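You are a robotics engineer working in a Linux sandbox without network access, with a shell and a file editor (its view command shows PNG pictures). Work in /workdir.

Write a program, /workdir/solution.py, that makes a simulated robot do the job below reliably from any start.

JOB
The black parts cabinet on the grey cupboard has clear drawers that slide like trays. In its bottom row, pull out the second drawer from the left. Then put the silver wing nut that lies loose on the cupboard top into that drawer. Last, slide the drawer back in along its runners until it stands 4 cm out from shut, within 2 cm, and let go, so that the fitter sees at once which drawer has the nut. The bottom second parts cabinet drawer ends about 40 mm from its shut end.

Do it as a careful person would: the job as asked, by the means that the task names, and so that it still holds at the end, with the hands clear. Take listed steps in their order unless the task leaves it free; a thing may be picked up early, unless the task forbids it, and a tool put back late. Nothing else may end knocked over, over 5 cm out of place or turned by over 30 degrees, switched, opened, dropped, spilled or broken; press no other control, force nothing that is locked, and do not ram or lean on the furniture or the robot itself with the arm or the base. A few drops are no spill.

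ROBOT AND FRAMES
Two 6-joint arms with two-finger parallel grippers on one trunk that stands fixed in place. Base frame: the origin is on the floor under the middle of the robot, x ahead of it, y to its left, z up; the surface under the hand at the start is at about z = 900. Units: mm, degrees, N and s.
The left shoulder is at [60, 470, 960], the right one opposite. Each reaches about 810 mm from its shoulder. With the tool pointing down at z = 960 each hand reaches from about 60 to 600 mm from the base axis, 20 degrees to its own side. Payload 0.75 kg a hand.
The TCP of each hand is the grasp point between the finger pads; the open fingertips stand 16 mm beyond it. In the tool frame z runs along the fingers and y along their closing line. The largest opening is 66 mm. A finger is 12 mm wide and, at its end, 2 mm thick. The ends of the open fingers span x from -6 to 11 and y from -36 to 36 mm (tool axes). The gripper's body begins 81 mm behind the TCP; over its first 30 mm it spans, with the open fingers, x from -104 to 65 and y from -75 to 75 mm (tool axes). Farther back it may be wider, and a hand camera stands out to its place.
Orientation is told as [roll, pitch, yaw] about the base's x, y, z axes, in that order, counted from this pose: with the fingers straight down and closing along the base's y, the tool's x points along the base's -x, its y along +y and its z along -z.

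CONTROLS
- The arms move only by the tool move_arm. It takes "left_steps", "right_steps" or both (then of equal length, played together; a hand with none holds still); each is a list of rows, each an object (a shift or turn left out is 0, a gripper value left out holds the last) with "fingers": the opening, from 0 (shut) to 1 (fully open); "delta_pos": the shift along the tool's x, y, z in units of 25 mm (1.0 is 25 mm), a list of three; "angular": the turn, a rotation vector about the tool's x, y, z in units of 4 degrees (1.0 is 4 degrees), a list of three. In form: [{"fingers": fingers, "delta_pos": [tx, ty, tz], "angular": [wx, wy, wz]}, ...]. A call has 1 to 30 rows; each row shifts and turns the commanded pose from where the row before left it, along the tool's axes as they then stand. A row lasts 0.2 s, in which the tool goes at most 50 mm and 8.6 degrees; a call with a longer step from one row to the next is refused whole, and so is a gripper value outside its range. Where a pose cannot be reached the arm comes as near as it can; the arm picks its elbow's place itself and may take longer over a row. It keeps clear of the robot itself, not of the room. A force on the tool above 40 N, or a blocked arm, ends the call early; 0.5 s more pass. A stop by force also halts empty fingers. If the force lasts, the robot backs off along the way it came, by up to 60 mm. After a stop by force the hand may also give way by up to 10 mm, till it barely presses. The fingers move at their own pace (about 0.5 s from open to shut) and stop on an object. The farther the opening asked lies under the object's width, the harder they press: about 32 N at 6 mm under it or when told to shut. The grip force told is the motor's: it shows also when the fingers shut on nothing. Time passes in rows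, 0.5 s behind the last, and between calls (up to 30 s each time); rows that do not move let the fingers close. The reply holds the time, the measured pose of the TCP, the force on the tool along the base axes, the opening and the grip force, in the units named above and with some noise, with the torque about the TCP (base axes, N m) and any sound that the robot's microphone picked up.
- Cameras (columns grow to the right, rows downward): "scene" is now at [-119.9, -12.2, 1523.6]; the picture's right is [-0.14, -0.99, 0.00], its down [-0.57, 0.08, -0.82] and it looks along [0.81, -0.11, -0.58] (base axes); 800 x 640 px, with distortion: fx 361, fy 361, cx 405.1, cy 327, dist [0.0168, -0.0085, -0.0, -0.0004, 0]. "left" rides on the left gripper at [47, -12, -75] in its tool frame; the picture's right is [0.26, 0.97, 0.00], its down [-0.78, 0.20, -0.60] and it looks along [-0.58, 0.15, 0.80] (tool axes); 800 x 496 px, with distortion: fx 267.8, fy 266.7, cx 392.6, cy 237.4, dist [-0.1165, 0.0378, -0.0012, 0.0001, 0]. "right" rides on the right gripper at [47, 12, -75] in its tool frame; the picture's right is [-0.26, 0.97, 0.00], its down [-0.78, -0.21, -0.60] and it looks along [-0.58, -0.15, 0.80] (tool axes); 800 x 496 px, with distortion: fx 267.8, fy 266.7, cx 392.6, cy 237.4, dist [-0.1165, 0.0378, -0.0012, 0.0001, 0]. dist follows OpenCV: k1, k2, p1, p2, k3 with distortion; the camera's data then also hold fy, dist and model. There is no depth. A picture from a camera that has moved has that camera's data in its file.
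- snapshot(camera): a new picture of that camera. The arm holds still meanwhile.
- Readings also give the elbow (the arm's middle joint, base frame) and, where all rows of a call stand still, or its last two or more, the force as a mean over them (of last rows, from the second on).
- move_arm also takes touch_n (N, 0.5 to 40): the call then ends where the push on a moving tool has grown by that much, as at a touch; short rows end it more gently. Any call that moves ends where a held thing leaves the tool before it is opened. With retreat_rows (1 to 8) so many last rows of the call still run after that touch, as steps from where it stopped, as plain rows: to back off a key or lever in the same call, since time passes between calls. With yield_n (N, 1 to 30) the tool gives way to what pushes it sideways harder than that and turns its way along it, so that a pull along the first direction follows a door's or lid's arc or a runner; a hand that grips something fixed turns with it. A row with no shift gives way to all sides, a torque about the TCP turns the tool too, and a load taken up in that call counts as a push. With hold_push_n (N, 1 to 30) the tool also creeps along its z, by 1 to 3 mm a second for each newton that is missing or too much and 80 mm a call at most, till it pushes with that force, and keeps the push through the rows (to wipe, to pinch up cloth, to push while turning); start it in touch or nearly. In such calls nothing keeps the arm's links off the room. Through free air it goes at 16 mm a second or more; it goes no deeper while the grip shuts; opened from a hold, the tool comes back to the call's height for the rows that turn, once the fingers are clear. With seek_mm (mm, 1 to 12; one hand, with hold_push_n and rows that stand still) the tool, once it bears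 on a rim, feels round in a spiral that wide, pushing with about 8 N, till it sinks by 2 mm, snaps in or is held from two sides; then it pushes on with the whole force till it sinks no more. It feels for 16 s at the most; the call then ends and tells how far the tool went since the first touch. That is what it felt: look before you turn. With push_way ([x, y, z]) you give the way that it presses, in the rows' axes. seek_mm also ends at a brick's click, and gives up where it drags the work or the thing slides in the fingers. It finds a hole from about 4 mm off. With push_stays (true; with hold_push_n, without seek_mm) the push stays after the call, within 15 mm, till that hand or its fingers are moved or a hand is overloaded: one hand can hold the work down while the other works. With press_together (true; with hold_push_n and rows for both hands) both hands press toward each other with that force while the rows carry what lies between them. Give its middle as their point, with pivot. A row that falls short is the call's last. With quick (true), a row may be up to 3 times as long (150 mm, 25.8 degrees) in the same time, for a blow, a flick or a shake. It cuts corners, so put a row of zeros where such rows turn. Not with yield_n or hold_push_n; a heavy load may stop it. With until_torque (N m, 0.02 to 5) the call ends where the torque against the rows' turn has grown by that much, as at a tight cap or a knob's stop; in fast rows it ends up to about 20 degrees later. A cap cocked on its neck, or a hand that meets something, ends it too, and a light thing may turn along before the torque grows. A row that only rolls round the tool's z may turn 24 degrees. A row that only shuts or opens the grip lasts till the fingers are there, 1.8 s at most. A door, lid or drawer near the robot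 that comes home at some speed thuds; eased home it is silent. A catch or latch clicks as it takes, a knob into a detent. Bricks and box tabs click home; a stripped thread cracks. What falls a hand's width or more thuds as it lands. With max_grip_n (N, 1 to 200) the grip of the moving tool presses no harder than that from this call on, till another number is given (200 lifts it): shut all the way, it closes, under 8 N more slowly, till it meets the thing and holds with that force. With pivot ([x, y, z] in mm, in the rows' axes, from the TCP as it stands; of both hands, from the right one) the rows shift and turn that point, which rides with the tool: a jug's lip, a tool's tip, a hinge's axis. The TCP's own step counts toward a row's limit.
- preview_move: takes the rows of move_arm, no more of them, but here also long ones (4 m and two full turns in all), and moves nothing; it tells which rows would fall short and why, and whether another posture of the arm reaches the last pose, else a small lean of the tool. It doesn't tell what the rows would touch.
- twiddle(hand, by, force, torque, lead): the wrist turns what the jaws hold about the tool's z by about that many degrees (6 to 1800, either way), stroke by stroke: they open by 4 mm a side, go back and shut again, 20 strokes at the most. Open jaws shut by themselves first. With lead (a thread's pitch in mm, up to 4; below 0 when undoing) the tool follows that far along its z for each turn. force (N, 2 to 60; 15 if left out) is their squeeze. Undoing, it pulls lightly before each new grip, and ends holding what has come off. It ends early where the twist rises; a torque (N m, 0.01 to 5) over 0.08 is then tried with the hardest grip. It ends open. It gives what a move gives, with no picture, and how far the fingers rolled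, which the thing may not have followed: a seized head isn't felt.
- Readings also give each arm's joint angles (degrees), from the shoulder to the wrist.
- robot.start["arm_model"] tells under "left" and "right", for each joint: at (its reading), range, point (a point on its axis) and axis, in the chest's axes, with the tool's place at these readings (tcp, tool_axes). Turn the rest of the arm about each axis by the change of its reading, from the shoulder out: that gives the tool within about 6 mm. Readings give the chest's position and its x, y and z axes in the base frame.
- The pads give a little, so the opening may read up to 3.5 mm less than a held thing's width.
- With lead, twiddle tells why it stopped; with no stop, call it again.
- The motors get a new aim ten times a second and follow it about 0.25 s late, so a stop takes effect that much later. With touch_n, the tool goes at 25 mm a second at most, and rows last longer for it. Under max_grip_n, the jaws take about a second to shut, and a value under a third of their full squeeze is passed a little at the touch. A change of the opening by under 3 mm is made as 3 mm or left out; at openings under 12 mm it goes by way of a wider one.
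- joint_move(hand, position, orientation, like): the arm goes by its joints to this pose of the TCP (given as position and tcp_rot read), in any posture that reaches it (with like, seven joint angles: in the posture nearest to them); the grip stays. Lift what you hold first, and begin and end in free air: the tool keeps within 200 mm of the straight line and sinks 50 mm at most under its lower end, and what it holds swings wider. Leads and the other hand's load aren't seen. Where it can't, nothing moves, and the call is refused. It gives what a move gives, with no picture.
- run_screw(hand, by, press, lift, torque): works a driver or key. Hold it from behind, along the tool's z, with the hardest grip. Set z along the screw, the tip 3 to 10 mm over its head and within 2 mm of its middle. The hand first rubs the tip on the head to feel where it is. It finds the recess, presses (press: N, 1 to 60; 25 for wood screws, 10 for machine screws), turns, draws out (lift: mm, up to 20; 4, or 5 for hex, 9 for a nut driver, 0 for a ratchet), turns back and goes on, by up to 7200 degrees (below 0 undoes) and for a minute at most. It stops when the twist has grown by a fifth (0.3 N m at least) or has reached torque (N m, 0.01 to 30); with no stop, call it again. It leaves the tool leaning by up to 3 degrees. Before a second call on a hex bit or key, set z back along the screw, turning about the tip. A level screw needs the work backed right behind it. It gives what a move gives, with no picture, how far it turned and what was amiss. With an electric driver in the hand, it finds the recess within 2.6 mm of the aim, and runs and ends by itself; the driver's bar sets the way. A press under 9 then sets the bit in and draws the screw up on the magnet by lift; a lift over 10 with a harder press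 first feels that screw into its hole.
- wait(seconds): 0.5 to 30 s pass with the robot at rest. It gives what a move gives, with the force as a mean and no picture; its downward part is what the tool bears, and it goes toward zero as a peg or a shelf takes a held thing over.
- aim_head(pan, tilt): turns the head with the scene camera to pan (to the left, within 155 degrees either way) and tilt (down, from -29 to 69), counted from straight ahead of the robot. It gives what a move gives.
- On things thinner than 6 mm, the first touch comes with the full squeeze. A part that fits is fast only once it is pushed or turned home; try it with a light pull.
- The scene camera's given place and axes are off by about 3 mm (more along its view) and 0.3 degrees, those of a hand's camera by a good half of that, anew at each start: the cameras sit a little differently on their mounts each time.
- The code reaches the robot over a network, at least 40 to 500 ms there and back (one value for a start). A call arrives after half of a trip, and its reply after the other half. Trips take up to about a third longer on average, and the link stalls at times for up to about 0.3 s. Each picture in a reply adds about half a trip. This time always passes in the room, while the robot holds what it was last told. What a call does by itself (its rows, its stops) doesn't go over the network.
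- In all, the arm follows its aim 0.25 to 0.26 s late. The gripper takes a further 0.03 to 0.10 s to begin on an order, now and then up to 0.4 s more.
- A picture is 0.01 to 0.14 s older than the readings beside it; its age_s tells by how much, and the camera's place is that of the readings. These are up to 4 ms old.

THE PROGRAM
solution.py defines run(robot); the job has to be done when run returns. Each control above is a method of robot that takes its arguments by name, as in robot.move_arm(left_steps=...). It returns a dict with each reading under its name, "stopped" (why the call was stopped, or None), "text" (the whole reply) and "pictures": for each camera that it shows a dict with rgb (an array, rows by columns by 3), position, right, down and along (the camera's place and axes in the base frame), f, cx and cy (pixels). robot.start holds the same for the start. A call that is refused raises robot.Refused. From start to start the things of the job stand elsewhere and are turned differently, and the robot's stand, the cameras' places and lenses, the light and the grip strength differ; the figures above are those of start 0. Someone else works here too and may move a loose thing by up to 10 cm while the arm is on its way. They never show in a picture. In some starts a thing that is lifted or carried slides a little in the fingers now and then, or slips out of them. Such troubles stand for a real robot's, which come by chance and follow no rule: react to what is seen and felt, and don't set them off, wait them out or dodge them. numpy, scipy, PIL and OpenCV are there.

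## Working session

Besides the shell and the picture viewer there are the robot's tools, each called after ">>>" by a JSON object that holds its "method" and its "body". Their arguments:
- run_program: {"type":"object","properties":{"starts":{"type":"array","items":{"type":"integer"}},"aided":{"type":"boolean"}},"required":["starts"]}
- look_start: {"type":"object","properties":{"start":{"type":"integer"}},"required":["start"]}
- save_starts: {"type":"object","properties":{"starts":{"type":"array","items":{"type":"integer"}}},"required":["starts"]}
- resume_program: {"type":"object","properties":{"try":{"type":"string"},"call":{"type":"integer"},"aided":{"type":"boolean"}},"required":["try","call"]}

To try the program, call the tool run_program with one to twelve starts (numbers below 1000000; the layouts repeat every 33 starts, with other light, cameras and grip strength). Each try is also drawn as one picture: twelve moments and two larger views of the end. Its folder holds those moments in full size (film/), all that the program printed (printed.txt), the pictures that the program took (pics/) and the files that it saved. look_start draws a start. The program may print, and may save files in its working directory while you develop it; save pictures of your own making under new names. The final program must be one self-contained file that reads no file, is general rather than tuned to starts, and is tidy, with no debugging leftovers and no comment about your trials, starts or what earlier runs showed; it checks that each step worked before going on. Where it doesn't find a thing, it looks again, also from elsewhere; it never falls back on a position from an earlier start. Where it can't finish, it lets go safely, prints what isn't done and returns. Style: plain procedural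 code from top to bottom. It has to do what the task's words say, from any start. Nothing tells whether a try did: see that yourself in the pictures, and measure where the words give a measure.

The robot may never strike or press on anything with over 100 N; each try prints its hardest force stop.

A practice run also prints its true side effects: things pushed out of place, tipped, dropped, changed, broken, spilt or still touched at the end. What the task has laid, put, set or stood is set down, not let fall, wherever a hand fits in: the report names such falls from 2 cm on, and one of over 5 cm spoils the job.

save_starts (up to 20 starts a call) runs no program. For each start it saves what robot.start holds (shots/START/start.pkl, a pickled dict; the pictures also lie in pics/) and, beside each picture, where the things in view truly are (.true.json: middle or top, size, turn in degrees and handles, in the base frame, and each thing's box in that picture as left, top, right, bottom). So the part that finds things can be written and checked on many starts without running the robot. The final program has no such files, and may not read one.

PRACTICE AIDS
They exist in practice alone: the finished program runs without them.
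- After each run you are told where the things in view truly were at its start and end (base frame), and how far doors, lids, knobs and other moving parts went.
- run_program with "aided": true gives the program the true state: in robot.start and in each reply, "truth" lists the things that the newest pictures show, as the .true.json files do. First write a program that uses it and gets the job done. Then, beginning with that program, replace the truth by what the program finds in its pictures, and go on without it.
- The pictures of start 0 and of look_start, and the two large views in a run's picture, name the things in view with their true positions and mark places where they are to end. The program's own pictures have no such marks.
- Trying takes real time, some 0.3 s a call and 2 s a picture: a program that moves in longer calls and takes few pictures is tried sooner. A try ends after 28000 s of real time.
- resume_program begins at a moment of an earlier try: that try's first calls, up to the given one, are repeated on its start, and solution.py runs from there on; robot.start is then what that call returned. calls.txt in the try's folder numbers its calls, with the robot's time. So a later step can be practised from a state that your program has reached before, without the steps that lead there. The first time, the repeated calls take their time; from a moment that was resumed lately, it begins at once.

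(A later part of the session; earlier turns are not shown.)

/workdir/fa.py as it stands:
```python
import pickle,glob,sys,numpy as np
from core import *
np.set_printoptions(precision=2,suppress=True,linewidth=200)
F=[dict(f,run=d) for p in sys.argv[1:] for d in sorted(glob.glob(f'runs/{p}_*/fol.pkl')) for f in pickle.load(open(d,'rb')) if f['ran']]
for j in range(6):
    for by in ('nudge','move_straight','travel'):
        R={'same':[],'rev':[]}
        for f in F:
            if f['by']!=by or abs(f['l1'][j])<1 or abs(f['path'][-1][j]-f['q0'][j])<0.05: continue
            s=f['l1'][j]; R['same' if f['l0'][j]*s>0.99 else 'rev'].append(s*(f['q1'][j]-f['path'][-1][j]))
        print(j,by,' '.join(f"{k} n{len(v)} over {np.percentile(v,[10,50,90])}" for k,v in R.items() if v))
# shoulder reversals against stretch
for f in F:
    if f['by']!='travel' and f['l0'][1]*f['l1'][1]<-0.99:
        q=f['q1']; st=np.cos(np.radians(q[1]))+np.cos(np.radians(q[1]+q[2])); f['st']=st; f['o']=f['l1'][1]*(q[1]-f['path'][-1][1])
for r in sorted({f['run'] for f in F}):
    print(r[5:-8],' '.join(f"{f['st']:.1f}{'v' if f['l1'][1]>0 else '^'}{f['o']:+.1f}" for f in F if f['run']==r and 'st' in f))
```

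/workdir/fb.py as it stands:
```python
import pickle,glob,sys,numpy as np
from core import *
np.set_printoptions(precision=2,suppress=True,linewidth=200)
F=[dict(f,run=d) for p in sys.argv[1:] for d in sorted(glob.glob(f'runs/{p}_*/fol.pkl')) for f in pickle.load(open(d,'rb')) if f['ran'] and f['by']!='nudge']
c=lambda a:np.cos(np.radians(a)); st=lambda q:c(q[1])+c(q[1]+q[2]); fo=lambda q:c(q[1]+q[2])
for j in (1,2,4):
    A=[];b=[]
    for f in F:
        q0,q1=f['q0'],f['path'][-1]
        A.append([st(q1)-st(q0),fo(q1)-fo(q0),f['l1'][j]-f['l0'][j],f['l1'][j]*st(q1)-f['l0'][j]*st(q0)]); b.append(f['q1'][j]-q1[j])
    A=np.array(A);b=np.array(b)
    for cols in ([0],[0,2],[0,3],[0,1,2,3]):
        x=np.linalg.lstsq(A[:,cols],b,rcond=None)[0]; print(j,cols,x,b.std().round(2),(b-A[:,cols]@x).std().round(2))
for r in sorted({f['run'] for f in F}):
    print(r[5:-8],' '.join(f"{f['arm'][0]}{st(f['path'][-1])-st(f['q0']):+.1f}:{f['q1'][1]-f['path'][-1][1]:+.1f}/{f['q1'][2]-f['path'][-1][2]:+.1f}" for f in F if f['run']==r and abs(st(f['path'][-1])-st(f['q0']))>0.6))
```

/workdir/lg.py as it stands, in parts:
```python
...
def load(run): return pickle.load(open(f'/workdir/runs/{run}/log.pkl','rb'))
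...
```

>>> {"method": "run_program", "body": {"starts": [32,27,7,16,21,28], "aided": true}}

```text
start 32: the program ran to its end; ended at 204 s after 95 calls; force stops 0; side effects: none; picture: runs/011_start32/film.png
truly, at the start (base frame, mm): bottom second parts cabinet drawer middle [638.0, 18.0, 929.0], slid to 0.0 (shut 0.0, open 125.0); wing nut middle [508.0, -98.0, 910.0], turned 118.0 degrees; bottom second parts cabinet drawer inside top [640.0, 18.0, 912.0], turned -90.0 degrees; washer middle [614.0, -176.0, 1132.0], turned -70.0 degrees; washer middle [615.0, 112.0, 1132.0], turned -76.0 degrees; nut middle [615.0, 119.0, 1062.0], turned -57.0 degrees; top third parts cabinet drawer middle [638.0, -79.0, 1148.0], slid to 0.0 (shut 0.0, open 125.0); nut middle [615.0, 22.0, 1135.0], turned -74.0 degrees; top right parts cabinet drawer middle [638.0, -176.0, 1148.0], slid to 0.0 (shut 0.0, open 125.0); top left parts cabinet drawer middle [638.0, 115.0, 1148.0], slid to 0.0 (shut 0.0, open 125.0); second third parts cabinet drawer middle [638.0, -79.0, 1075.0], slid to 0.0 (shut 0.0, open 125.0); second right parts cabinet drawer middle [638.0, -176.0, 1075.0], slid to 0.0 (shut 0.0, open 125.0); second left parts cabinet drawer middle [638.0, 115.0, 1075.0], slid to 0.0 (shut 0.0, open 125.0); top second parts cabinet drawer middle [638.0, 18.0, 1148.0], slid to 0.0 (shut 0.0, open 125.0); washer middle [659.0, -173.0, 1132.0], turned -60.0 degrees; measuring jug middle [484.0, -400.0, 972.0], turned -70.0 degrees
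truly, at the end (base frame, mm): bottom second parts cabinet drawer middle [598.0, 18.0, 929.0], slid to 40.1 (shut 0.0, open 125.0); wing nut middle [596.0, 8.0, 921.0], turned 177.0 degrees; bottom second parts cabinet drawer inside top [599.0, 18.0, 912.0], turned -90.0 degrees; safety goggles middle [468.0, 480.0, 997.0], turned -100.0 degrees; measuring jug middle [484.0, -400.0, 972.0], turned -70.0 degrees; top tool cabinet drawer middle [419.0, 650.0, 872.0], slid to 0.0 (shut 0.0, open 375.0); torch middle [468.0, 800.0, 982.0], turned -70.0 degrees
truly, parts that move: bottom second parts cabinet drawer slides from 0 (shut) to 125 (open) mm: 0 at the start, 0 to 124.8 on the way, 40.1 at the end; top third parts cabinet drawer slides from 0 (shut) to 125 (open) mm: 0 at the start, 0 to 0 on the way, 0 at the end; top right parts cabinet drawer slides from 0 (shut) to 125 (open) mm: 0 at the start, 0 to 0 on the way, 0 at the end; top left parts cabinet drawer slides from 0 (shut) to 125 (open) mm: 0 at the start, 0 to 0 on the way, 0 at the end; second third parts cabinet drawer slides from 0 (shut) to 125 (open) mm: 0 at the start, 0 to 0 on the way, 0 at the end; second right parts cabinet drawer slides from 0 (shut) to 125 (open) mm: 0 at the start, 0 to 0 on the way, 0 at the end; second left parts cabinet drawer slides from 0 (shut) to 125 (open) mm: 0 at the start, 0 to 0 on the way, 0 at the end; top second parts cabinet drawer slides from 0 (shut) to 125 (open) mm: 0 at the start, 0 to 0 on the way, 0 at the end
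Done: the wing nut is in the drawer, which stands 39 mm out.

start 27: the program ran to its end; ended at 184 s after 82 calls; force stops 0; side effects: none; picture: runs/011_start27/film.png
truly, at the start (base frame, mm): bottom second parts cabinet drawer middle [638.0, -32.0, 929.0], slid to 0.0 (shut 0.0, open 125.0); wing nut middle [475.0, -117.0, 910.0], turned 131.0 degrees; bottom second parts cabinet drawer inside top [639.0, -32.0, 912.0], turned -90.0 degrees; measuring jug middle [403.0, -413.0, 972.0], turned -70.0 degrees; washer middle [614.0, -226.0, 1132.0], turned -70.0 degrees; top right parts cabinet drawer middle [638.0, -226.0, 1148.0], slid to 0.0 (shut 0.0, open 125.0); top third parts cabinet drawer middle [638.0, -129.0, 1148.0], slid to 0.0 (shut 0.0, open 125.0); washer middle [615.0, 62.0, 1132.0], turned -76.0 degrees; second right parts cabinet drawer middle [638.0, -226.0, 1075.0], slid to 0.0 (shut 0.0, open 125.0); second third parts cabinet drawer middle [638.0, -129.0, 1075.0], slid to 0.0 (shut 0.0, open 125.0); nut middle [614.0, -28.0, 1135.0], turned -74.0 degrees; nut middle [615.0, 69.0, 1062.0], turned -57.0 degrees; washer middle [659.0, -223.0, 1132.0], turned -60.0 degrees; top left parts cabinet drawer middle [638.0, 65.0, 1148.0], slid to 0.0 (shut 0.0, open 125.0); third right parts cabinet drawer middle [638.0, -226.0, 1002.0], slid to 0.0 (shut 0.0, open 125.0); top second parts cabinet drawer middle [638.0, -32.0, 1148.0], slid to 0.0 (shut 0.0, open 125.0)
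truly, at the end (base frame, mm): bottom second parts cabinet drawer middle [601.0, -32.0, 929.0], slid to 36.7 (shut 0.0, open 125.0); wing nut middle [595.0, -21.0, 921.0], turned -176.0 degrees; bottom second parts cabinet drawer inside top [603.0, -32.0, 912.0], turned -90.0 degrees; safety goggles middle [468.0, 430.0, 997.0], turned -100.0 degrees; measuring jug middle [403.0, -413.0, 972.0], turned -70.0 degrees; top tool cabinet drawer middle [419.0, 600.0, 872.0], slid to 0.0 (shut 0.0, open 375.0); washer middle [614.0, -226.0, 1132.0], turned -70.0 degrees; second tool cabinet drawer middle [419.0, 600.0, 779.0], slid to 0.0 (shut 0.0, open 375.0)
truly, parts that move: bottom second parts cabinet drawer slides from 0 (shut) to 125 (open) mm: 0 at the start, 0 to 123.7 on the way, 36.7 at the end; top right parts cabinet drawer slides from 0 (shut) to 125 (open) mm: 0 at the start, 0 to 0 on the way, 0 at the end; top third parts cabinet drawer slides from 0 (shut) to 125 (open) mm: 0 at the start, 0 to 0 on the way, 0 at the end; second right parts cabinet drawer slides from 0 (shut) to 125 (open) mm: 0 at the start, 0 to 0 on the way, 0 at the end; second third parts cabinet drawer slides from 0 (shut) to 125 (open) mm: 0 at the start, 0 to 0 on the way, 0 at the end; top left parts cabinet drawer slides from 0 (shut) to 125 (open) mm: 0 at the start, 0 to 0 on the way, 0 at the end; third right parts cabinet drawer slides from 0 (shut) to 125 (open) mm: 0 at the start, 0 to 0 on the way, 0 at the end; top second parts cabinet drawer slides from 0 (shut) to 125 (open) mm: 0 at the start, 0 to 0 on the way, 0 at the end
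Done: the wing nut is in the drawer, which stands 39 mm out.

start 7: the program ran to its end; ended at 210 s after 119 calls; force stops 0; side effects: none; picture: runs/011_start7/film.png
truly, at the start (base frame, mm): bottom second parts cabinet drawer middle [688.0, 68.0, 929.0], slid to 0.0 (shut 0.0, open 125.0); wing nut middle [509.0, -87.0, 910.0], turned -168.0 degrees; bottom second parts cabinet drawer inside top [690.0, 68.0, 912.0], turned -90.0 degrees; safety goggles middle [518.0, 530.0, 997.0], turned -100.0 degrees; top tool cabinet drawer middle [469.0, 700.0, 872.0], slid to 0.0 (shut 0.0, open 375.0); torch middle [518.0, 850.0, 982.0], turned -70.0 degrees; washer middle [664.0, -126.0, 1132.0], turned -70.0 degrees; measuring jug middle [544.0, -350.0, 972.0], turned -70.0 degrees; top right parts cabinet drawer middle [688.0, -126.0, 1148.0], slid to 0.0 (shut 0.0, open 125.0); second right parts cabinet drawer middle [688.0, -126.0, 1075.0], slid to 0.0 (shut 0.0, open 125.0); top third parts cabinet drawer middle [688.0, -29.0, 1148.0], slid to 0.0 (shut 0.0, open 125.0); second third parts cabinet drawer middle [688.0, -29.0, 1075.0], slid to 0.0 (shut 0.0, open 125.0); second tool cabinet drawer middle [469.0, 700.0, 779.0], slid to 0.0 (shut 0.0, open 375.0); nut middle [665.0, 72.0, 1135.0], turned -74.0 degrees; washer middle [709.0, -123.0, 1132.0], turned -60.0 degrees; third right parts cabinet drawer middle [688.0, -126.0, 1002.0], slid to 0.0 (shut 0.0, open 125.0)
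truly, at the end (base frame, mm): bottom second parts cabinet drawer middle [647.0, 68.0, 929.0], slid to 40.9 (shut 0.0, open 125.0); wing nut middle [638.0, 63.0, 921.0], turned 172.0 degrees; bottom second parts cabinet drawer inside top [649.0, 68.0, 912.0], turned -90.0 degrees; safety goggles middle [518.0, 530.0, 997.0], turned -100.0 degrees; measuring jug middle [544.0, -350.0, 972.0], turned -70.0 degrees; top tool cabinet drawer middle [469.0, 700.0, 872.0], slid to 0.0 (shut 0.0, open 375.0)
truly, parts that move: bottom second parts cabinet drawer slides from 0 (shut) to 125 (open) mm: 0 at the start, 0 to 124.8 on the way, 40.9 at the end; top tool cabinet drawer slides from 0 (shut) to 375 (open) mm: 0 at the start, 0 to 0 on the way, 0 at the end; top right parts cabinet drawer slides from 0 (shut) to 125 (open) mm: 0 at the start, 0 to 0 on the way, 0 at the end; second right parts cabinet drawer slides from 0 (shut) to 125 (open) mm: 0 at the start, 0 to 0 on the way, 0 at the end; top third parts cabinet drawer slides from 0 (shut) to 125 (open) mm: 0 at the start, 0 to 0 on the way, 0 at the end; second third parts cabinet drawer slides from 0 (shut) to 125 (open) mm: 0 at the start, 0 to 0 on the way, 0 at the end; second tool cabinet drawer slides from 0 (shut) to 375 (open) mm: 0 at the start, 0 to 0 on the way, 0 at the end; third right parts cabinet drawer slides from 0 (shut) to 125 (open) mm: 0 at the start, 0 to 0 on the way, 0 at the end
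Done: the wing nut is in the drawer, which stands 41 mm out.

start 16: the program ran to its end; ended at 319 s after 154 calls; force stops 0; side effects: none; picture: runs/011_start16/film.png
truly, at the start (base frame, mm): bottom second parts cabinet drawer middle [638.0, 18.0, 929.0], slid to 0.0 (shut 0.0, open 125.0); wing nut middle [411.0, -156.0, 910.0], turned 113.0 degrees; bottom second parts cabinet drawer inside top [640.0, 18.0, 912.0], turned -90.0 degrees; safety goggles middle [468.0, 480.0, 997.0], turned -100.0 degrees; torch middle [468.0, 800.0, 982.0], turned -70.0 degrees; top tool cabinet drawer middle [419.0, 650.0, 872.0], slid to 0.0 (shut 0.0, open 375.0); measuring jug middle [341.0, -400.0, 972.0], turned -70.0 degrees; washer middle [614.0, -176.0, 1132.0], turned -70.0 degrees; top right parts cabinet drawer middle [638.0, -176.0, 1148.0], slid to 0.0 (shut 0.0, open 125.0); top third parts cabinet drawer middle [638.0, -79.0, 1148.0], slid to 0.0 (shut 0.0, open 125.0); nut middle [615.0, 22.0, 1135.0], turned -74.0 degrees; second right parts cabinet drawer middle [638.0, -176.0, 1075.0], slid to 0.0 (shut 0.0, open 125.0); second third parts cabinet drawer middle [638.0, -79.0, 1075.0], slid to 0.0 (shut 0.0, open 125.0); washer middle [659.0, -173.0, 1132.0], turned -60.0 degrees; second tool cabinet drawer middle [419.0, 650.0, 779.0], slid to 0.0 (shut 0.0, open 375.0); top second parts cabinet drawer middle [638.0, 18.0, 1148.0], slid to 0.0 (shut 0.0, open 125.0)
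truly, at the end (base frame, mm): bottom second parts cabinet drawer middle [603.0, 18.0, 929.0], slid to 35.3 (shut 0.0, open 125.0); wing nut middle [602.0, 7.0, 921.0], turned 174.0 degrees; bottom second parts cabinet drawer inside top [604.0, 18.0, 912.0], turned -90.0 degrees; measuring jug middle [341.0, -400.0, 972.0], turned -70.0 degrees; safety goggles middle [468.0, 480.0, 997.0], turned -100.0 degrees; top tool cabinet drawer middle [419.0, 650.0, 872.0], slid to 0.0 (shut 0.0, open 375.0)
truly, parts that move: bottom second parts cabinet drawer slides from 0 (shut) to 125 (open) mm: 0 at the start, 0 to 124.8 on the way, 35.3 at the end; top tool cabinet drawer slides from 0 (shut) to 375 (open) mm: 0 at the start, 0 to 0 on the way, 0 at the end; top right parts cabinet drawer slides from 0 (shut) to 125 (open) mm: 0 at the start, 0 to 0 on the way, 0 at the end; top third parts cabinet drawer slides from 0 (shut) to 125 (open) mm: 0 at the start, 0 to 0 on the way, 0 at the end; second right parts cabinet drawer slides from 0 (shut) to 125 (open) mm: 0 at the start, 0 to 0 on the way, 0 at the end; second third parts cabinet drawer slides from 0 (shut) to 125 (open) mm: 0 at the start, 0 to 0 on the way, 0 at the end; second tool cabinet drawer slides from 0 (shut) to 375 (open) mm: 0 at the start, 0 to 0 on the way, 0 at the end; top second parts cabinet drawer slides from 0 (shut) to 125 (open) mm: 0 at the start, 0 to 0 on the way, 0 at the end
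Done: the wing nut is in the drawer, which stands 39 mm out.

start 21: the program ran to its end; ended at 126 s after 74 calls; force stops 0; side effects: none; picture: runs/011_start21/film.png
truly, at the start (base frame, mm): bottom second parts cabinet drawer middle [688.0, 68.0, 929.0], slid to 0.0 (shut 0.0, open 125.0); wing nut middle [501.0, -106.0, 910.0], turned -16.0 degrees; bottom second parts cabinet drawer inside top [690.0, 68.0, 912.0], turned -90.0 degrees; measuring jug middle [453.0, -275.0, 972.0], turned -70.0 degrees; washer middle [664.0, -126.0, 1132.0], turned -70.0 degrees; washer middle [665.0, 162.0, 1132.0], turned -76.0 degrees; nut middle [665.0, 72.0, 1135.0], turned -74.0 degrees; nut middle [665.0, 169.0, 1062.0], turned -57.0 degrees; top right parts cabinet drawer middle [688.0, -126.0, 1148.0], slid to 0.0 (shut 0.0, open 125.0); second right parts cabinet drawer middle [688.0, -126.0, 1075.0], slid to 0.0 (shut 0.0, open 125.0); top third parts cabinet drawer middle [688.0, -29.0, 1148.0], slid to 0.0 (shut 0.0, open 125.0); top left parts cabinet drawer middle [688.0, 165.0, 1148.0], slid to 0.0 (shut 0.0, open 125.0); top second parts cabinet drawer middle [688.0, 68.0, 1148.0], slid to 0.0 (shut 0.0, open 125.0); second third parts cabinet drawer middle [688.0, -29.0, 1075.0], slid to 0.0 (shut 0.0, open 125.0); second left parts cabinet drawer middle [688.0, 165.0, 1075.0], slid to 0.0 (shut 0.0, open 125.0); second second parts cabinet drawer middle [688.0, 68.0, 1075.0], slid to 0.0 (shut 0.0, open 125.0)
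truly, at the end (base frame, mm): bottom second parts cabinet drawer middle [652.0, 68.0, 929.0], slid to 35.4 (shut 0.0, open 125.0); wing nut middle [640.0, 54.0, 921.0], turned -1.0 degrees; bottom second parts cabinet drawer inside top [654.0, 68.0, 912.0], turned -90.0 degrees; safety goggles middle [518.0, 530.0, 997.0], turned -100.0 degrees; measuring jug middle [453.0, -275.0, 972.0], turned -70.0 degrees; top tool cabinet drawer middle [469.0, 700.0, 872.0], slid to 0.0 (shut 0.0, open 375.0)
truly, parts that move: bottom second parts cabinet drawer slides from 0 (shut) to 125 (open) mm: 0 at the start, 0 to 122.2 on the way, 35.4 at the end; top right parts cabinet drawer slides from 0 (shut) to 125 (open) mm: 0 at the start, 0 to 0 on the way, 0 at the end; second right parts cabinet drawer slides from 0 (shut) to 125 (open) mm: 0 at the start, 0 to 0 on the way, 0 at the end; top third parts cabinet drawer slides from 0 (shut) to 125 (open) mm: 0 at the start, 0 to 0 on the way, 0 at the end; top left parts cabinet drawer slides from 0 (shut) to 125 (open) mm: 0 at the start, 0 to 0 on the way, 0 at the end; top second parts cabinet drawer slides from 0 (shut) to 125 (open) mm: 0 at the start, 0 to 0 on the way, 0 at the end; second third parts cabinet drawer slides from 0 (shut) to 125 (open) mm: 0 at the start, 0 to 0 on the way, 0 at the end; second left parts cabinet drawer slides from 0 (shut) to 125 (open) mm: 0 at the start, 0 to 0 on the way, 0 at the end
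Done: the wing nut is in the drawer, which stands 39 mm out.

start 28: the program ran to its end; ended at 178 s after 105 calls; force stops 0; side effects: none; picture: runs/011_start28/film.png
truly, at the start (base frame, mm): bottom second parts cabinet drawer middle [638.0, -82.0, 929.0], slid to 0.0 (shut 0.0, open 125.0); wing nut middle [408.0, -115.0, 910.0], turned 93.0 degrees; bottom second parts cabinet drawer inside top [639.0, -82.0, 912.0], turned -90.0 degrees; safety goggles middle [468.0, 380.0, 997.0], turned -100.0 degrees; top tool cabinet drawer middle [419.0, 550.0, 872.0], slid to 0.0 (shut 0.0, open 375.0); torch middle [468.0, 700.0, 982.0], turned -70.0 degrees; washer middle [614.0, -276.0, 1132.0], turned -70.0 degrees; nut middle [614.0, -78.0, 1135.0], turned -74.0 degrees; top third parts cabinet drawer middle [638.0, -179.0, 1148.0], slid to 0.0 (shut 0.0, open 125.0); top right parts cabinet drawer middle [638.0, -276.0, 1148.0], slid to 0.0 (shut 0.0, open 125.0); second third parts cabinet drawer middle [638.0, -179.0, 1075.0], slid to 0.0 (shut 0.0, open 125.0); second right parts cabinet drawer middle [638.0, -276.0, 1075.0], slid to 0.0 (shut 0.0, open 125.0); top second parts cabinet drawer middle [638.0, -82.0, 1148.0], slid to 0.0 (shut 0.0, open 125.0); second second parts cabinet drawer middle [638.0, -82.0, 1075.0], slid to 0.0 (shut 0.0, open 125.0); washer middle [659.0, -273.0, 1132.0], turned -60.0 degrees; third third parts cabinet drawer middle [638.0, -179.0, 1002.0], slid to 0.0 (shut 0.0, open 125.0)
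truly, at the end (base frame, mm): bottom second parts cabinet drawer middle [598.0, -82.0, 929.0], slid to 40.1 (shut 0.0, open 125.0); wing nut middle [594.0, -76.0, 921.0], turned 4.0 degrees; bottom second parts cabinet drawer inside top [599.0, -82.0, 912.0], turned -90.0 degrees; safety goggles middle [468.0, 380.0, 997.0], turned -100.0 degrees; measuring jug middle [457.0, -500.0, 972.0], turned -70.0 degrees; top tool cabinet drawer middle [419.0, 550.0, 872.0], slid to 0.0 (shut 0.0, open 375.0); torch middle [468.0, 700.0, 982.0], turned -70.0 degrees; washer middle [614.0, -276.0, 1132.0], turned -70.0 degrees; top right parts cabinet drawer middle [638.0, -276.0, 1148.0], slid to 0.0 (shut 0.0, open 125.0); second tool cabinet drawer middle [419.0, 550.0, 779.0], slid to 0.0 (shut 0.0, open 375.0); second right parts cabinet drawer middle [638.0, -276.0, 1075.0], slid to 0.0 (shut 0.0, open 125.0); flat screwdriver middle [628.0, 600.0, 975.0], turned -85.0 degrees; washer middle [659.0, -273.0, 1132.0], turned -60.0 degrees
truly, parts that move: bottom second parts cabinet drawer slides from 0 (shut) to 125 (open) mm: 0 at the start, 0 to 124.8 on the way, 40.1 at the end; top tool cabinet drawer slides from 0 (shut) to 375 (open) mm: 0 at the start, 0 to 0 on the way, 0 at the end; top third parts cabinet drawer slides from 0 (shut) to 125 (open) mm: 0 at the start, 0 to 0 on the way, 0 at the end; top right parts cabinet drawer slides from 0 (shut) to 125 (open) mm: 0 at the start, 0 to 0 on the way, 0 at the end; second third parts cabinet drawer slides from 0 (shut) to 125 (open) mm: 0 at the start, 0 to 0 on the way, 0 at the end; second right parts cabinet drawer slides from 0 (shut) to 125 (open) mm: 0 at the start, 0 to 0 on the way, 0 at the end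; top second parts cabinet drawer slides from 0 (shut) to 125 (open) mm: 0 at the start, 0 to 0 on the way, 0 at the end; second second parts cabinet drawer slides from 0 (shut) to 125 (open) mm: 0 at the start, 0 to 0 on the way, 0 at the end
Done: the wing nut is in the drawer, which stands 41 mm out.
```

```bash
cd /workdir && grep -v "nudge\|   move\|ease\|SLID\| scene" runs/011_start16/notes.txt | cut -c1-140 | sed 's/Tout [0-9.]* //' | awk '!/look .* gap 6[56]/ && !/gap 55/ && !/fingers (66|40)/' | head -90; for s in 32 27 7 21 28; do echo == $s; grep -A8 "TOUCH" runs/011_start$s/notes.txt | grep "TOUCH\| nut \|fingers\|PICKED" | cut -c1-100; done
```

```text
[7] CABINET [569.6  18.5 898.3] 0.34
[12]  nut (0.9, array([-159.4, -173.2,    5. ]), 114, True)
[20]  travel 7 l [-210.   50.  150.] [ -0. -45. -27.] miss [ 3.   3.1 -1.7] q [-64. -75.  85.  35.  47. -53.]
[24]  travel 9 l [-60.    0.   63.5] [  0. -58.   0.] miss [ 0.3 -0.1 -3.1] q [-59. -39.  54.  61.  57. -79.]
[48]  travel 20 l [-307.1  453.4  256.7] [ 0.  0. -0.] miss [-3.8  0.4 -1.7] q [   1. -104.   83.    1.  113.    6.]
[49]  nut (0.91, array([-159.4, -173.2,    5. ]), 114, True)
[61]  travel 24 l [-159.4 -173.2   62. ] [  1. -47. -57.] miss [-1.2  1.3 -3.7] q [-62. -30.  32.  10.  44.  -4.]
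[61] look 7 l 23 tip [-160.6 -171.9   58.3] gap 35.5  Tnut [-158.6 -174.5   11.7] y113.0 t0
[61]  nut (0.79, array([-157.3, -177.8,    5. ]), 108, True)
[63] look 8 l 18 tip [-154.1 -181.    26.8] gap 35.5  Tnut [-158.6 -174.5   11.7] y113.0 t0
[63]  nut (0.68, array([-149.3, -187.8,    5. ]), 108, True)
[66] look 9 l 13 tip [-147.6 -191.7   27.8] gap 35.5  Tnut [-158.6 -174.5   11.7] y113.0 t0
[66]  nut (0.69, array([-152. , -184.4,    5. ]), 108, True)
[73] TOUCH [-2.6 -0.5 10.7] corner 8.4
[73] look 10 l 12 tip [-152.1 -188.5   12.7] gap 35.5  Tnut [-158.6 -174.5   11.7] y113.0 t0
[73]  nut (0.56, array([-163.4, -174.3,   13.4]), 120, True)
[80] TOUCH [ 0.4 -0.3  8.5] corner 16.8
[82]  fingers 0 -> 0.2 21.0 tip [-160.9 -177.9   21.1]
[83]  fingers 36.0 -> 36.2 0.1 tip [-160.9 -177.8   21.4]
[86] PICKED None
[94]  travel 45 l [-307.1  453.4  256.7] [ 0.  0. -0.] miss [-6.7 -0.2 -0.4] q [   1. -104.   83.    1.  113.    7.]
[96]  nut (0.89, array([-160.6, -173.7,    5. ]), 132, True)
[108]  travel 49 l [-160.6 -173.7   62. ] [ -2. -47. -51.] miss [ 6.2  2.4 -4.8] q [-62. -29.  30.  11.  45.  -8.]
[108] look 12 l 27 tip [-152.  -170.1   54.8] gap 36.2  Tnut [-160.6 -175.5   11.7] y131.0 t0
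[108]  nut (0.73, array([-159.1, -173. ,    5. ]), 114, True)
[112]  travel 51 l [-159.1 -173.    62. ] [  4. -46. -60.] miss [-2.6 -0.7 -0.2] q [-63. -30.  32.   9.  44.  -0.]
[112] look 13 l 22 tip [-161.7 -173.7   61.8] gap 36.2  Tnut [-160.6 -175.5   11.7] y131.0 t0
[112]  nut (0.75, array([-158.1, -173.5,    5. ]), 114, True)
[116] look 14 l 14 tip [-155.9 -176.9   26.2] gap 36.2  Tnut [-160.6 -175.5   11.7] y131.0 t0
[116]  nut (0.69, array([-157. , -181.3,    5. ]), 138, True)
[120]  travel 56 l [-157.  -181.3   62. ] [ -2. -48. -52.] miss [-0.   0.2  7.1] q [-63. -29.  30.  10.  42.  -6.]
[120] look 15 l 30 tip [-156.3 -181.8   68.5] gap 36.2  Tnut [-160.6 -175.5   11.7] y131.0 t0
[120]  nut (0.79, array([-158.8, -174.1,    5. ]), 120, True)
[124]  travel 58 l [-158.8 -174.1   62. ] [  0. -47. -55.] miss [-1.   2.4 -9.8] q [-62. -30.  32.   9.  45.  -4.]
[124] look 16 l 25 tip [-159.9 -171.9   52.3] gap 36.2  Tnut [-160.6 -175.5   11.7] y131.0 t0
[124]  nut (0.73, array([-160.7, -177.4,    5. ]), 138, True)
[128]  travel 60 l [-160.7 -177.4   62. ] [ -2. -48. -49.] miss [ 1.1 -1.5  7.3] q [-64. -30.  30.  14.  44. -12.]
[128] look 17 l 30 tip [-159.4 -178.6   69.2] gap 36.2  Tnut [-160.6 -175.5   11.7] y131.0 t0
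[128]  nut (0.79, array([-159.6, -174.3,    5. ]), 120, True)
[128] PICKED None
[138]  travel 63 l [-307.1  453.4  256.7] [ 0.  0. -0.] miss [-2.1 -2.2 -0.4] q [  -1. -103.   82.    1.  114.    7.]
[139]  nut (0.89, array([-160.6, -173.7,    5. ]), 132, True)
[151]  travel 67 l [-160.6 -173.7   62. ] [ -1. -47. -51.] miss [ 0.5  2.  -3.5] q [-63. -30.  31.  11.  45.  -8.]
[151] look 19 l 30 tip [-160.1 -172.    58.1] gap 36.2  Tnut [-160.6 -175.5   11.7] y131.0 t0
[151]  nut (0.77, array([-158.3, -173.6,    5. ]), 114, True)
[155]  travel 69 l [-158.3 -173.6   62. ] [  2. -47. -58.] miss [-0.6  1.5 -0.6] q [-62. -31.  34.   8.  42.  -1.]
[155] look 20 l 28 tip [-158.9 -172.3   61.3] gap 36.2  Tnut [-160.6 -175.5   11.7] y131.0 t0
[155]  nut (0.73, array([-158.3, -173. ,    5. ]), 114, True)
[157] look 21 l 20 tip [-154.8 -176.6   28.7] gap 36.2  Tnut [-160.6 -175.5   11.7] y131.0 t0
[157]  nut (0.71, array([-158.6, -179.1,    5. ]), 138, True)
[162]  travel 73 l [-158.6 -179.1   62. ] [ -2. -48. -51.] miss [-2.2 -0.4 -0.4] q [-63. -30.  31.  11.  43.  -8.]
[162] look 22 l 28 tip [-161.  -179.3   62.1] gap 36.2  Tnut [-160.6 -175.5   11.7] y131.0 t0
[162]  nut (0.78, array([-158.9, -174.7,    5. ]), 120, True)
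[165]  travel 75 l [-158.9 -174.7   62. ] [ -0. -47. -57.] miss [ 1.2  2.  -3.4] q [-62. -30.  32.   6.  44.  -1.]
[165] look 23 l 26 tip [-158.1 -172.7   59.1] gap 36.2  Tnut [-160.6 -175.5   11.7] y131.0 t0
[165]  nut (0.74, array([-161. , -177.8,    5. ]), 132, True)
[169] look 24 l 15 tip [-159.1 -182.    27.7] gap 36.2  Tnut [-160.6 -175.5   11.7] y131.0 t0
[169]  nut (0.66, array([-158.9, -180.1,    5. ]), 144, True)
[169] PICKED None
[179]  travel 81 l [-307.1  453.4  256.7] [ 0.  0. -0.] miss [-2.7 -0.4 -3.2] q [   1. -104.   83.    0.  113.    8.]
[180]  nut (0.89, array([-160.6, -173.7,    5. ]), 132, True)
[192]  travel 85 l [-160.6 -173.7   62. ] [ -2. -46. -51.] miss [ 2.1  2.8 -5. ] q [-63. -30.  32.  10.  45.  -7.]
[192] look 26 l 29 tip [-158.4 -170.9   56.8] gap 36.2  Tnut [-160.6 -175.5   11.7] y131.0 t0
[192]  nut (0.75, array([-157.6, -174.5,    5. ]), 114, True)
[197]  travel 87 l [-157.6 -174.5   62. ] [  2. -47. -58.] miss [ 0.5 -1.1  1.6] q [-62. -30.  31.   7.  43.   0.]
[197] look 27 l 25 tip [-157.2 -175.7   63.3] gap 36.2  Tnut [-160.6 -175.5   11.7] y131.0 t0
[197]  nut (0.76, array([-159.1, -173.9,    5. ]), 114, True)
[199] look 28 l 17 tip [-157.  -176.3   26.9] gap 36.2  Tnut [-160.6 -175.5   11.7] y131.0 t0
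[199]  nut (0.67, array([-157.9, -180. ,    5. ]), 138, True)
[204]  travel 91 l [-157.9 -180.    62. ] [ -2. -48. -50.] miss [-2.   1.4  1.3] q [-63. -30.  31.  12.  43. -10.]
[204] look 29 l 27 tip [-159.3 -178.7   63. ] gap 36.2  Tnut [-160.6 -175.5   11.7] y131.0 t0
[204]  nut (0.78, array([-158.6, -175. ,    5. ]), 120, True)
[208]  travel 93 l [-158.6 -175.    62. ] [  1. -47. -57.] miss [ 1.8  0.9 -1.3] q [-62. -30.  30.   8.  45.  -2.]
[208] look 30 l 27 tip [-156.9 -174.2   60.9] gap 36.2  Tnut [-160.6 -175.5   11.7] y131.0 t0
[208]  nut (0.75, array([-159.1, -175.3,    5. ]), 120, True)
[211] look 31 l 19 tip [-156.9 -179.5   27. ] gap 36.2  Tnut [-160.6 -175.5   11.7] y131.0 t0
[211]  nut (0.67, array([-158.6, -180.7,    5. ]), 144, True)
[211] PICKED None
[221]  travel 98 l [-307.1  453.4  256.7] [ 0.  0. -0.] miss [-1.8  1.5 -1.3] q [   1. -104.   82.    0.  113.    9.]
[222]  nut (0.9, array([-160.6, -173.7,    5. ]), 132, True)
[233]  travel 102 l [-160.6 -173.7   62. ] [ -2. -46. -51.] miss [-1.6  0.6 -5.8] q [-63. -30.  31.   9.  45.  -6.]
[233] look 33 l 25 tip [-162.  -173.2   56.1] gap 36.2  Tnut [-160.6 -175.5   11.7] y131.0 t0
[233]  nut (0.76, array([-158., -174.,    5.]), 114, True)
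[238]  travel 104 l [-158. -174.   62.] [  2. -47. -57.] miss [ 1.6  2.5 -1.6] q [-62. -31.  32.   9.  43.  -2.]
[238] look 34 l 26 tip [-156.9 -171.7   60.8] gap 36.2  Tnut [-160.6 -175.5   11.7] y131.0 t0
[238]  nut (0.74, array([-158. , -174.9,    5. ]), 114, True)
[240] look 35 l 18 tip [-156.  -179.5   29.3] gap 36.2  Tnut [-160.6 -175.5   11.7] y131.0 t0
[240]  nut (0.71, array([-156.6, -175.4,    5. ]), 120, True)
[248] TOUCH [-0.4  1.1  7.4] corner 5.0
[248] look 36 l 15 tip [-154.5 -177.9    9.4] gap 36.2  Tnut [-160.6 -175.5   11.7] y131.0 t0
== 32
[43] TOUCH [-0.2  0.6  2.7] corner 0.4
[43]  nut (0.6, array([ -59.7, -115.7,    5.7]), 126, True)
[46]  fingers 0 -> 11.5 32.9 tip [ -57.1 -119.3    6.1]
[49] PICKED (array([ -57.3, -119.2,    2. ,    1. ,  -48. ,  -52.4]), 36.0, np.float64(7.4))
[63] TOUCH [ 0.9 -0.5  4.7] corner 2.6
[64]  fingers 36.0 -> 35.6 0.0 tip [-203.7   96.1    4.6]
[75]  nut (0.8, array([-206.7,   90.1,    5. ]), 24, True)
[136] TOUCH [-1.1  0.1  2.6] corner 3.2
[136]  nut (0.78, array([-206.7,   92.2,    8.2]), 18, True)
[140]  fingers 0 -> 11.5 33.1 tip [-203.6   94.4    5.5]
[142] PICKED (array([-202.5,   94.9,    2. ,    0.2,  -14.7,   22.9]), 36.0, np.float64(0.1))
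== 27
[79] TOUCH [-0.7  0.2  9. ] corner 5.3
[79]  nut (0.78, array([-95. , -83.5,  10.3]), 132, True)
[82]  fingers 0 -> 0.0 26.2 tip [-93.8 -81.1  13.8]
[84]  fingers 36.0 -> 35.9 0.0 tip [-93.8 -81.1  14.1]
[87] PICKED None
[114] TOUCH [ 0.7 -0.4  6.3] corner 0.8
[114]  nut (0.6, array([-87. , -73. ,   6.3]), 174, True)
[118]  fingers 0 -> 11.5 33.3 tip [-84.1 -69.4  10. ]
[120] PICKED (array([-83.3, -68.9,   2. ,  15. , -34.9,  14.9]), 36.0, np.float64(30.4))
== 7
[70] TOUCH [-1.5 -1.2 -0.6] corner -0.7
[70]  nut (0.79, array([-105.6, -156.3,    4.3]), 24, True)
[77] TOUCH [-0.4  0.  -0.1] corner -0.6
[78]  fingers 0 -> 11.8 22.0 tip [-104.8 -156.7    1.3]
[80] PICKED (array([-106.5, -153.2,    2. ,    0.6,  -18.3,   12.6]), 36.0, np.float64(0.1))
[92] TOUCH [ 0.6  0.2 -0.5] corner -0.4
[94]  fingers 36.0 -> 35.9 0.0 tip [-209.6 -138.4    1.3]
[104]  nut (0.9, array([-214.3, -137.9,    5. ]), 144, True)
[151] TOUCH [-0.5  0.3  6.5] corner 3.9
[151]  nut (0.65, array([-189.4, -210.9,    8.9]), 138, True)
[157] TOUCH [-1.  -0.   0.2] corner 4.1
[159]  fingers 0 -> 11.8 22.0 tip [-185.4 -211.8    8.3]
[161] PICKED (array([-181.8, -216.3,    2. ,   -2.5,  -47.2,  -42.9]), 36.0, np.float64(6.1))
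== 21
[72] TOUCH [0.1 0.1 6.1] corner 1.0
[72]  nut (0.56, array([-114.7, -175.5,    6.3]), 168, True)
[74]  fingers 0 -> 11.5 33.2 tip [-114.5 -176.8    9.5]
[76] PICKED (array([-113.9, -176.8,    2. ,  -12.3,  -48. ,  -25.7]), 36.0, np.float64(16.0))
== 28
[33] TOUCH [-0.5 -0.7 -3.3] corner -2.8
[33]  nut (0.86, array([-159.9,  -29.5,    2.2]), 96, True)
[40] TOUCH [ 0.3  0.2 -0.4] corner -3.1
[42]  fingers 0 -> 11.5 32.8 tip [-159.5  -27.8   -1.6]
[44] PICKED (array([-160.2,  -32.2,    2. ,    0. ,  -14.7,   81.6]), 36.0, np.float64(0.9))
[59] TOUCH [-0.8  0.2 -3.1] corner -2.5
[62]  fingers 36.0 -> 35.4 0.1 tip [-196.2 -174.1   -1. ]
[70]  nut (0.85, array([-201. , -179.1,    5. ]), 6, True)
[123] TOUCH [ 1.1 -0.5 -0.3] corner -0.3
[123]  nut (0.86, array([-199.6, -179.6,    4.7]), 6, True)
[126]  fingers 0 -> 11.7 33.3 tip [-200.9 -180.6    1.4]
[128] PICKED (array([-199.4, -180.2,    2. ,   -1.7,  -14.2,    1. ]), 36.0, np.float64(0.3))
```

```bash
cd /workdir && awk -F'[][]' '$2>=66 && $2<=80' runs/011_start16/notes.txt | cut -c1-100; echo; awk -F'[][]' '$2>=72 && $2<=80' runs/011_start27/notes.txt | cut -c1-100;  grep " travel" runs/011_start27/notes.txt | sed -n 4,6p; rm -f pics/z.png; python3 lg.py 011_start16 2 0.7 7 8 10 14
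```

```text
[66]    move 28 [-146.7 -191.3   28. ] miss [-0.8 -0.4 -0.2] lead [ 1.  1. -1.] F [-16.  28.  -2.]
[66] look 9 l 13 tip [-147.6 -191.7   27.8] gap 35.5  Tout 124.8 Tnut [-158.6 -174.5   11.7] y113.0 
[66]  nut (0.69, array([-152. , -184.4,    5. ]), 108, True)
[69]    move 30 [-149.4 -187.9   10. ] miss [ 0.7 -0.1  2.5] lead [-0. -1.  1.] F [ 18. -32.  -1.]
[70]      nudge 31 miss [1.1 0.3 2.6] lead [-1. -1.  1.] F [ 18. -31.   1.]
[71]      nudge 32 miss [0.9 0.3 2.5] lead [-1. -1.  1.] F [ 16. -27.   0.]
[72]      nudge 33 miss [-0.6  0.5  2.6] lead [-1. -1.  1.] F [ 2. -3. -4.]
[73]      ease [-152.1 -188.5   12.7] [ 4. -9.  0.]
[73] TOUCH [-2.6 -0.5 10.7] corner 8.4
[73] look 10 l 12 tip [-152.1 -188.5   12.7] gap 35.5  Tout 124.8 Tnut [-158.6 -174.5   11.7] y113.0
[73]  nut (0.56, array([-163.4, -174.3,   13.4]), 120, True)
[76]    move 36 [-160.9 -177.9   20.7] miss [-0.9  0.1 -3.8] lead [-1. -1.  1.] F [ 16. -30.  -2.]
[77]      nudge 37 miss [-0.2  0.4 -1.7] lead [-1. -1.  1.] F [ 11. -20.  -5.]
[78]      nudge 38 miss [-0.7 -0.1  3.5] lead [-1. -1.  1.] F [  9. -17.  -3.]
[79]      nudge 39 miss [-0.2 -0.8  4.1] lead [-1. -1.  1.] F [ 12. -23.  -0.]
[80]      ease [-160.5 -178.2   21.2] [ 2. -4. -3.]
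[80] TOUCH [ 0.4 -0.3  8.5] corner 16.8

[74]    move 30 [-93.4 -82.3  10. ] miss [ 0.2 -1.  -0.5] lead [-1.  1.  1.] F [3. 3. 6.]
[75]      nudge 31 miss [ 0.4 -1.   2.3] lead [-1.  1.  1.] F [-2. -3. 10.]
[76]      nudge 32 miss [ 0.8 -0.9  2.6] lead [-1.  1.  1.] F [ 5.  3. 16.]
[78]      nudge 33 miss [ 0.8 -0.9  2.6] lead [-1.  1.  1.] F [ 1.  1. 15.]
[79]      ease [-94.1 -82.2  11. ] [-10.  -7.  -5.]
[79] TOUCH [-0.7  0.2  9. ] corner 5.3
[79] look 9 r 7 tip [-94.1 -82.2  11. ] gap 35.9  Tout 123.7 Tnut [-90.8 -90.9  12.8] y131.0 t0
[79]  nut (0.78, array([-95. , -83.5,  10.3]), 132, True)
[68]  travel 26 r [-92.6 -85.2  62. ] [ 15.   5. -59.] miss [-2.4 -0.9 -2.9] q [ 39. -51.  58.   3.  69.  99.]
[93]  travel 39 r [-304.3 -444.7  257.7] [0. 0. 0.] miss [-1.4  0.8 -1.1] q [  -2. -103.   81.    1.  113.   -0.]
[105]  travel 42 r [-85.  -69.4  62. ] [ 15. -35.  15.] miss [-0.4 -0.4  0.6] q [ 41. -61.  79.  -1.  35.  24.]
```

View /workdir/pics/z.png

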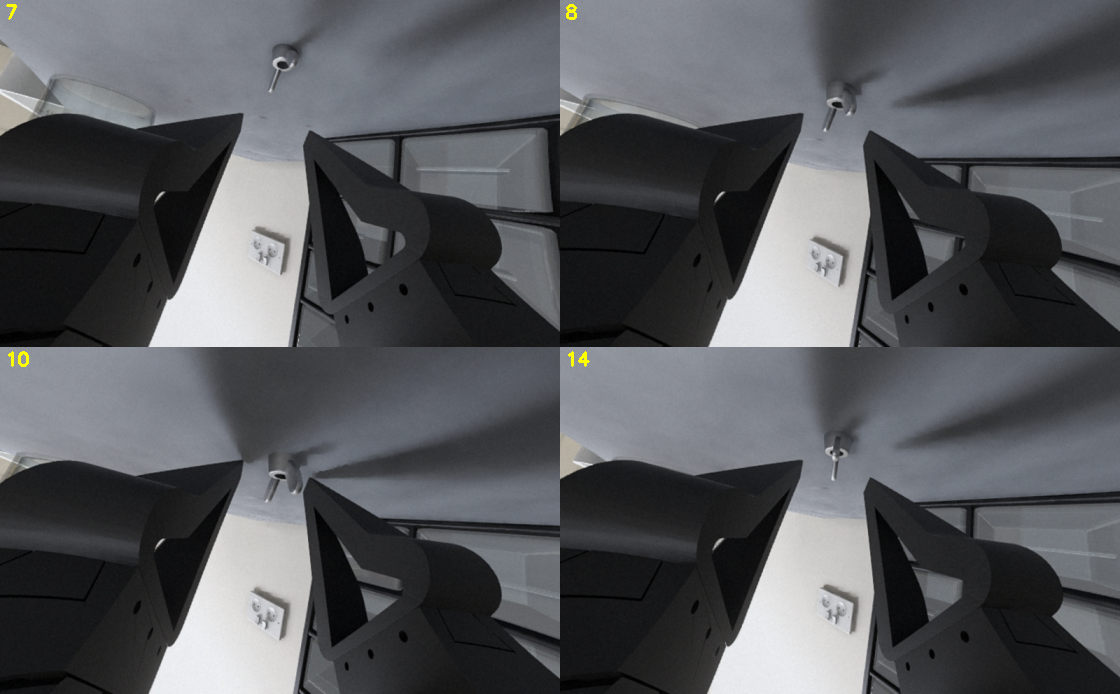

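```bash
cd /workdir && python3 -c "
import pickle,numpy as np
np.set_printoptions(precision=2,suppress=True,linewidth=200)
F=pickle.load(open('runs/011_start16/fol.pkl','rb'))
for f in F:
    if 30<=f['n']<=39: print(f['n'],f['by'][:5],'want',f['path'][-1]-f['q0'],'got',f['q1']-f['q0'],f['l1'].round(1))
"; python3 fa.py 011 | head -9; python3 fb.py 011 | head -8 | sed -n '1p;5p'
```

```text
30 move_ want [-0.05 -1.67  6.64  1.04 -4.83 -1.27] got [ 0.03 -1.99  6.99  0.92 -5.31 -1.4 ] [-0.3 -1.   1.   1.  -1.  -1. ]
31 nudge want [-0.06  0.    0.39  0.11 -0.21  0.09] got [-0.08 -0.28  0.66  0.79 -0.56 -0.53] [-1. -1.  1.  1. -1.  1.]
32 nudge want [ 0.    0.    0.38 -0.41 -0.27  0.3 ] got [ 0.01 -0.05  0.11 -0.1  -0.07  0.15] [-1. -1.  1. -1. -1.  1.]
33 nudge want [ 0.    0.    0.4  -0.33 -0.32  0.2 ] got [-0.03 -0.16  0.16 -0.4   0.2   0.18] [-1. -1.  1. -1. -1.  1.]
36 move_ want [-0.42 -4.75  7.43  1.49 -2.19 -1.71] got [-0.42 -4.15  6.58  0.97 -1.13 -1.12] [-1. -1.  1.  1. -1. -1.]
37 nudge want [ 0.   -0.27  0.    0.32 -0.14 -0.29] got [-0.01 -0.15 -0.03  0.35  0.05  0.01] [-1. -1.  1.  1. -1. -1.]
38 nudge want [ 0.    0.    0.61  0.18 -0.89 -0.48] got [-0.06 -0.25  0.48  0.18 -0.56 -0.49] [-1. -1.  1.  1. -1. -1.]
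39 nudge want [ 0.    0.    0.58  0.41 -0.76 -0.4 ] got [ 0.04 -0.08  0.04 -0.11 -0.39  0.12] [-1. -1.  1.  1. -1. -1.]
0 nudge same n24 over [-0.1  -0.01  0.07] rev n16 over [-0.11  0.01  0.12]
0 move_straight same n44 over [-0.18 -0.    0.13] rev n62 over [-0.62 -0.    0.19]
0 travel same n8 over [-0.5  -0.08  0.15] rev n70 over [-0.17  0.06  0.74]
1 nudge same n22 over [-0.36 -0.13  0.08] rev n3 over [-0.16  0.01  0.02]
1 move_straight same n84 over [-0.3   0.02  0.35] rev n48 over [-0.51 -0.1   0.25]
1 travel same n32 over [-0.71 -0.23  0.15] rev n46 over [-1.04 -0.22  0.4 ]
2 nudge same n87 over [-0.37 -0.07  0.3 ] rev n11 over [-0.49  0.1   0.64]
2 move_straight same n63 over [-0.53  0.03  0.39] rev n69 over [-0.65 -0.02  0.51]
2 travel same n29 over [-1.13  0.28  1.07] rev n47 over [-1.06  0.08  0.9 ]
1 [0] [0.38] 0.41 0.38
2 [0] [-0.17] 0.6 0.59
```

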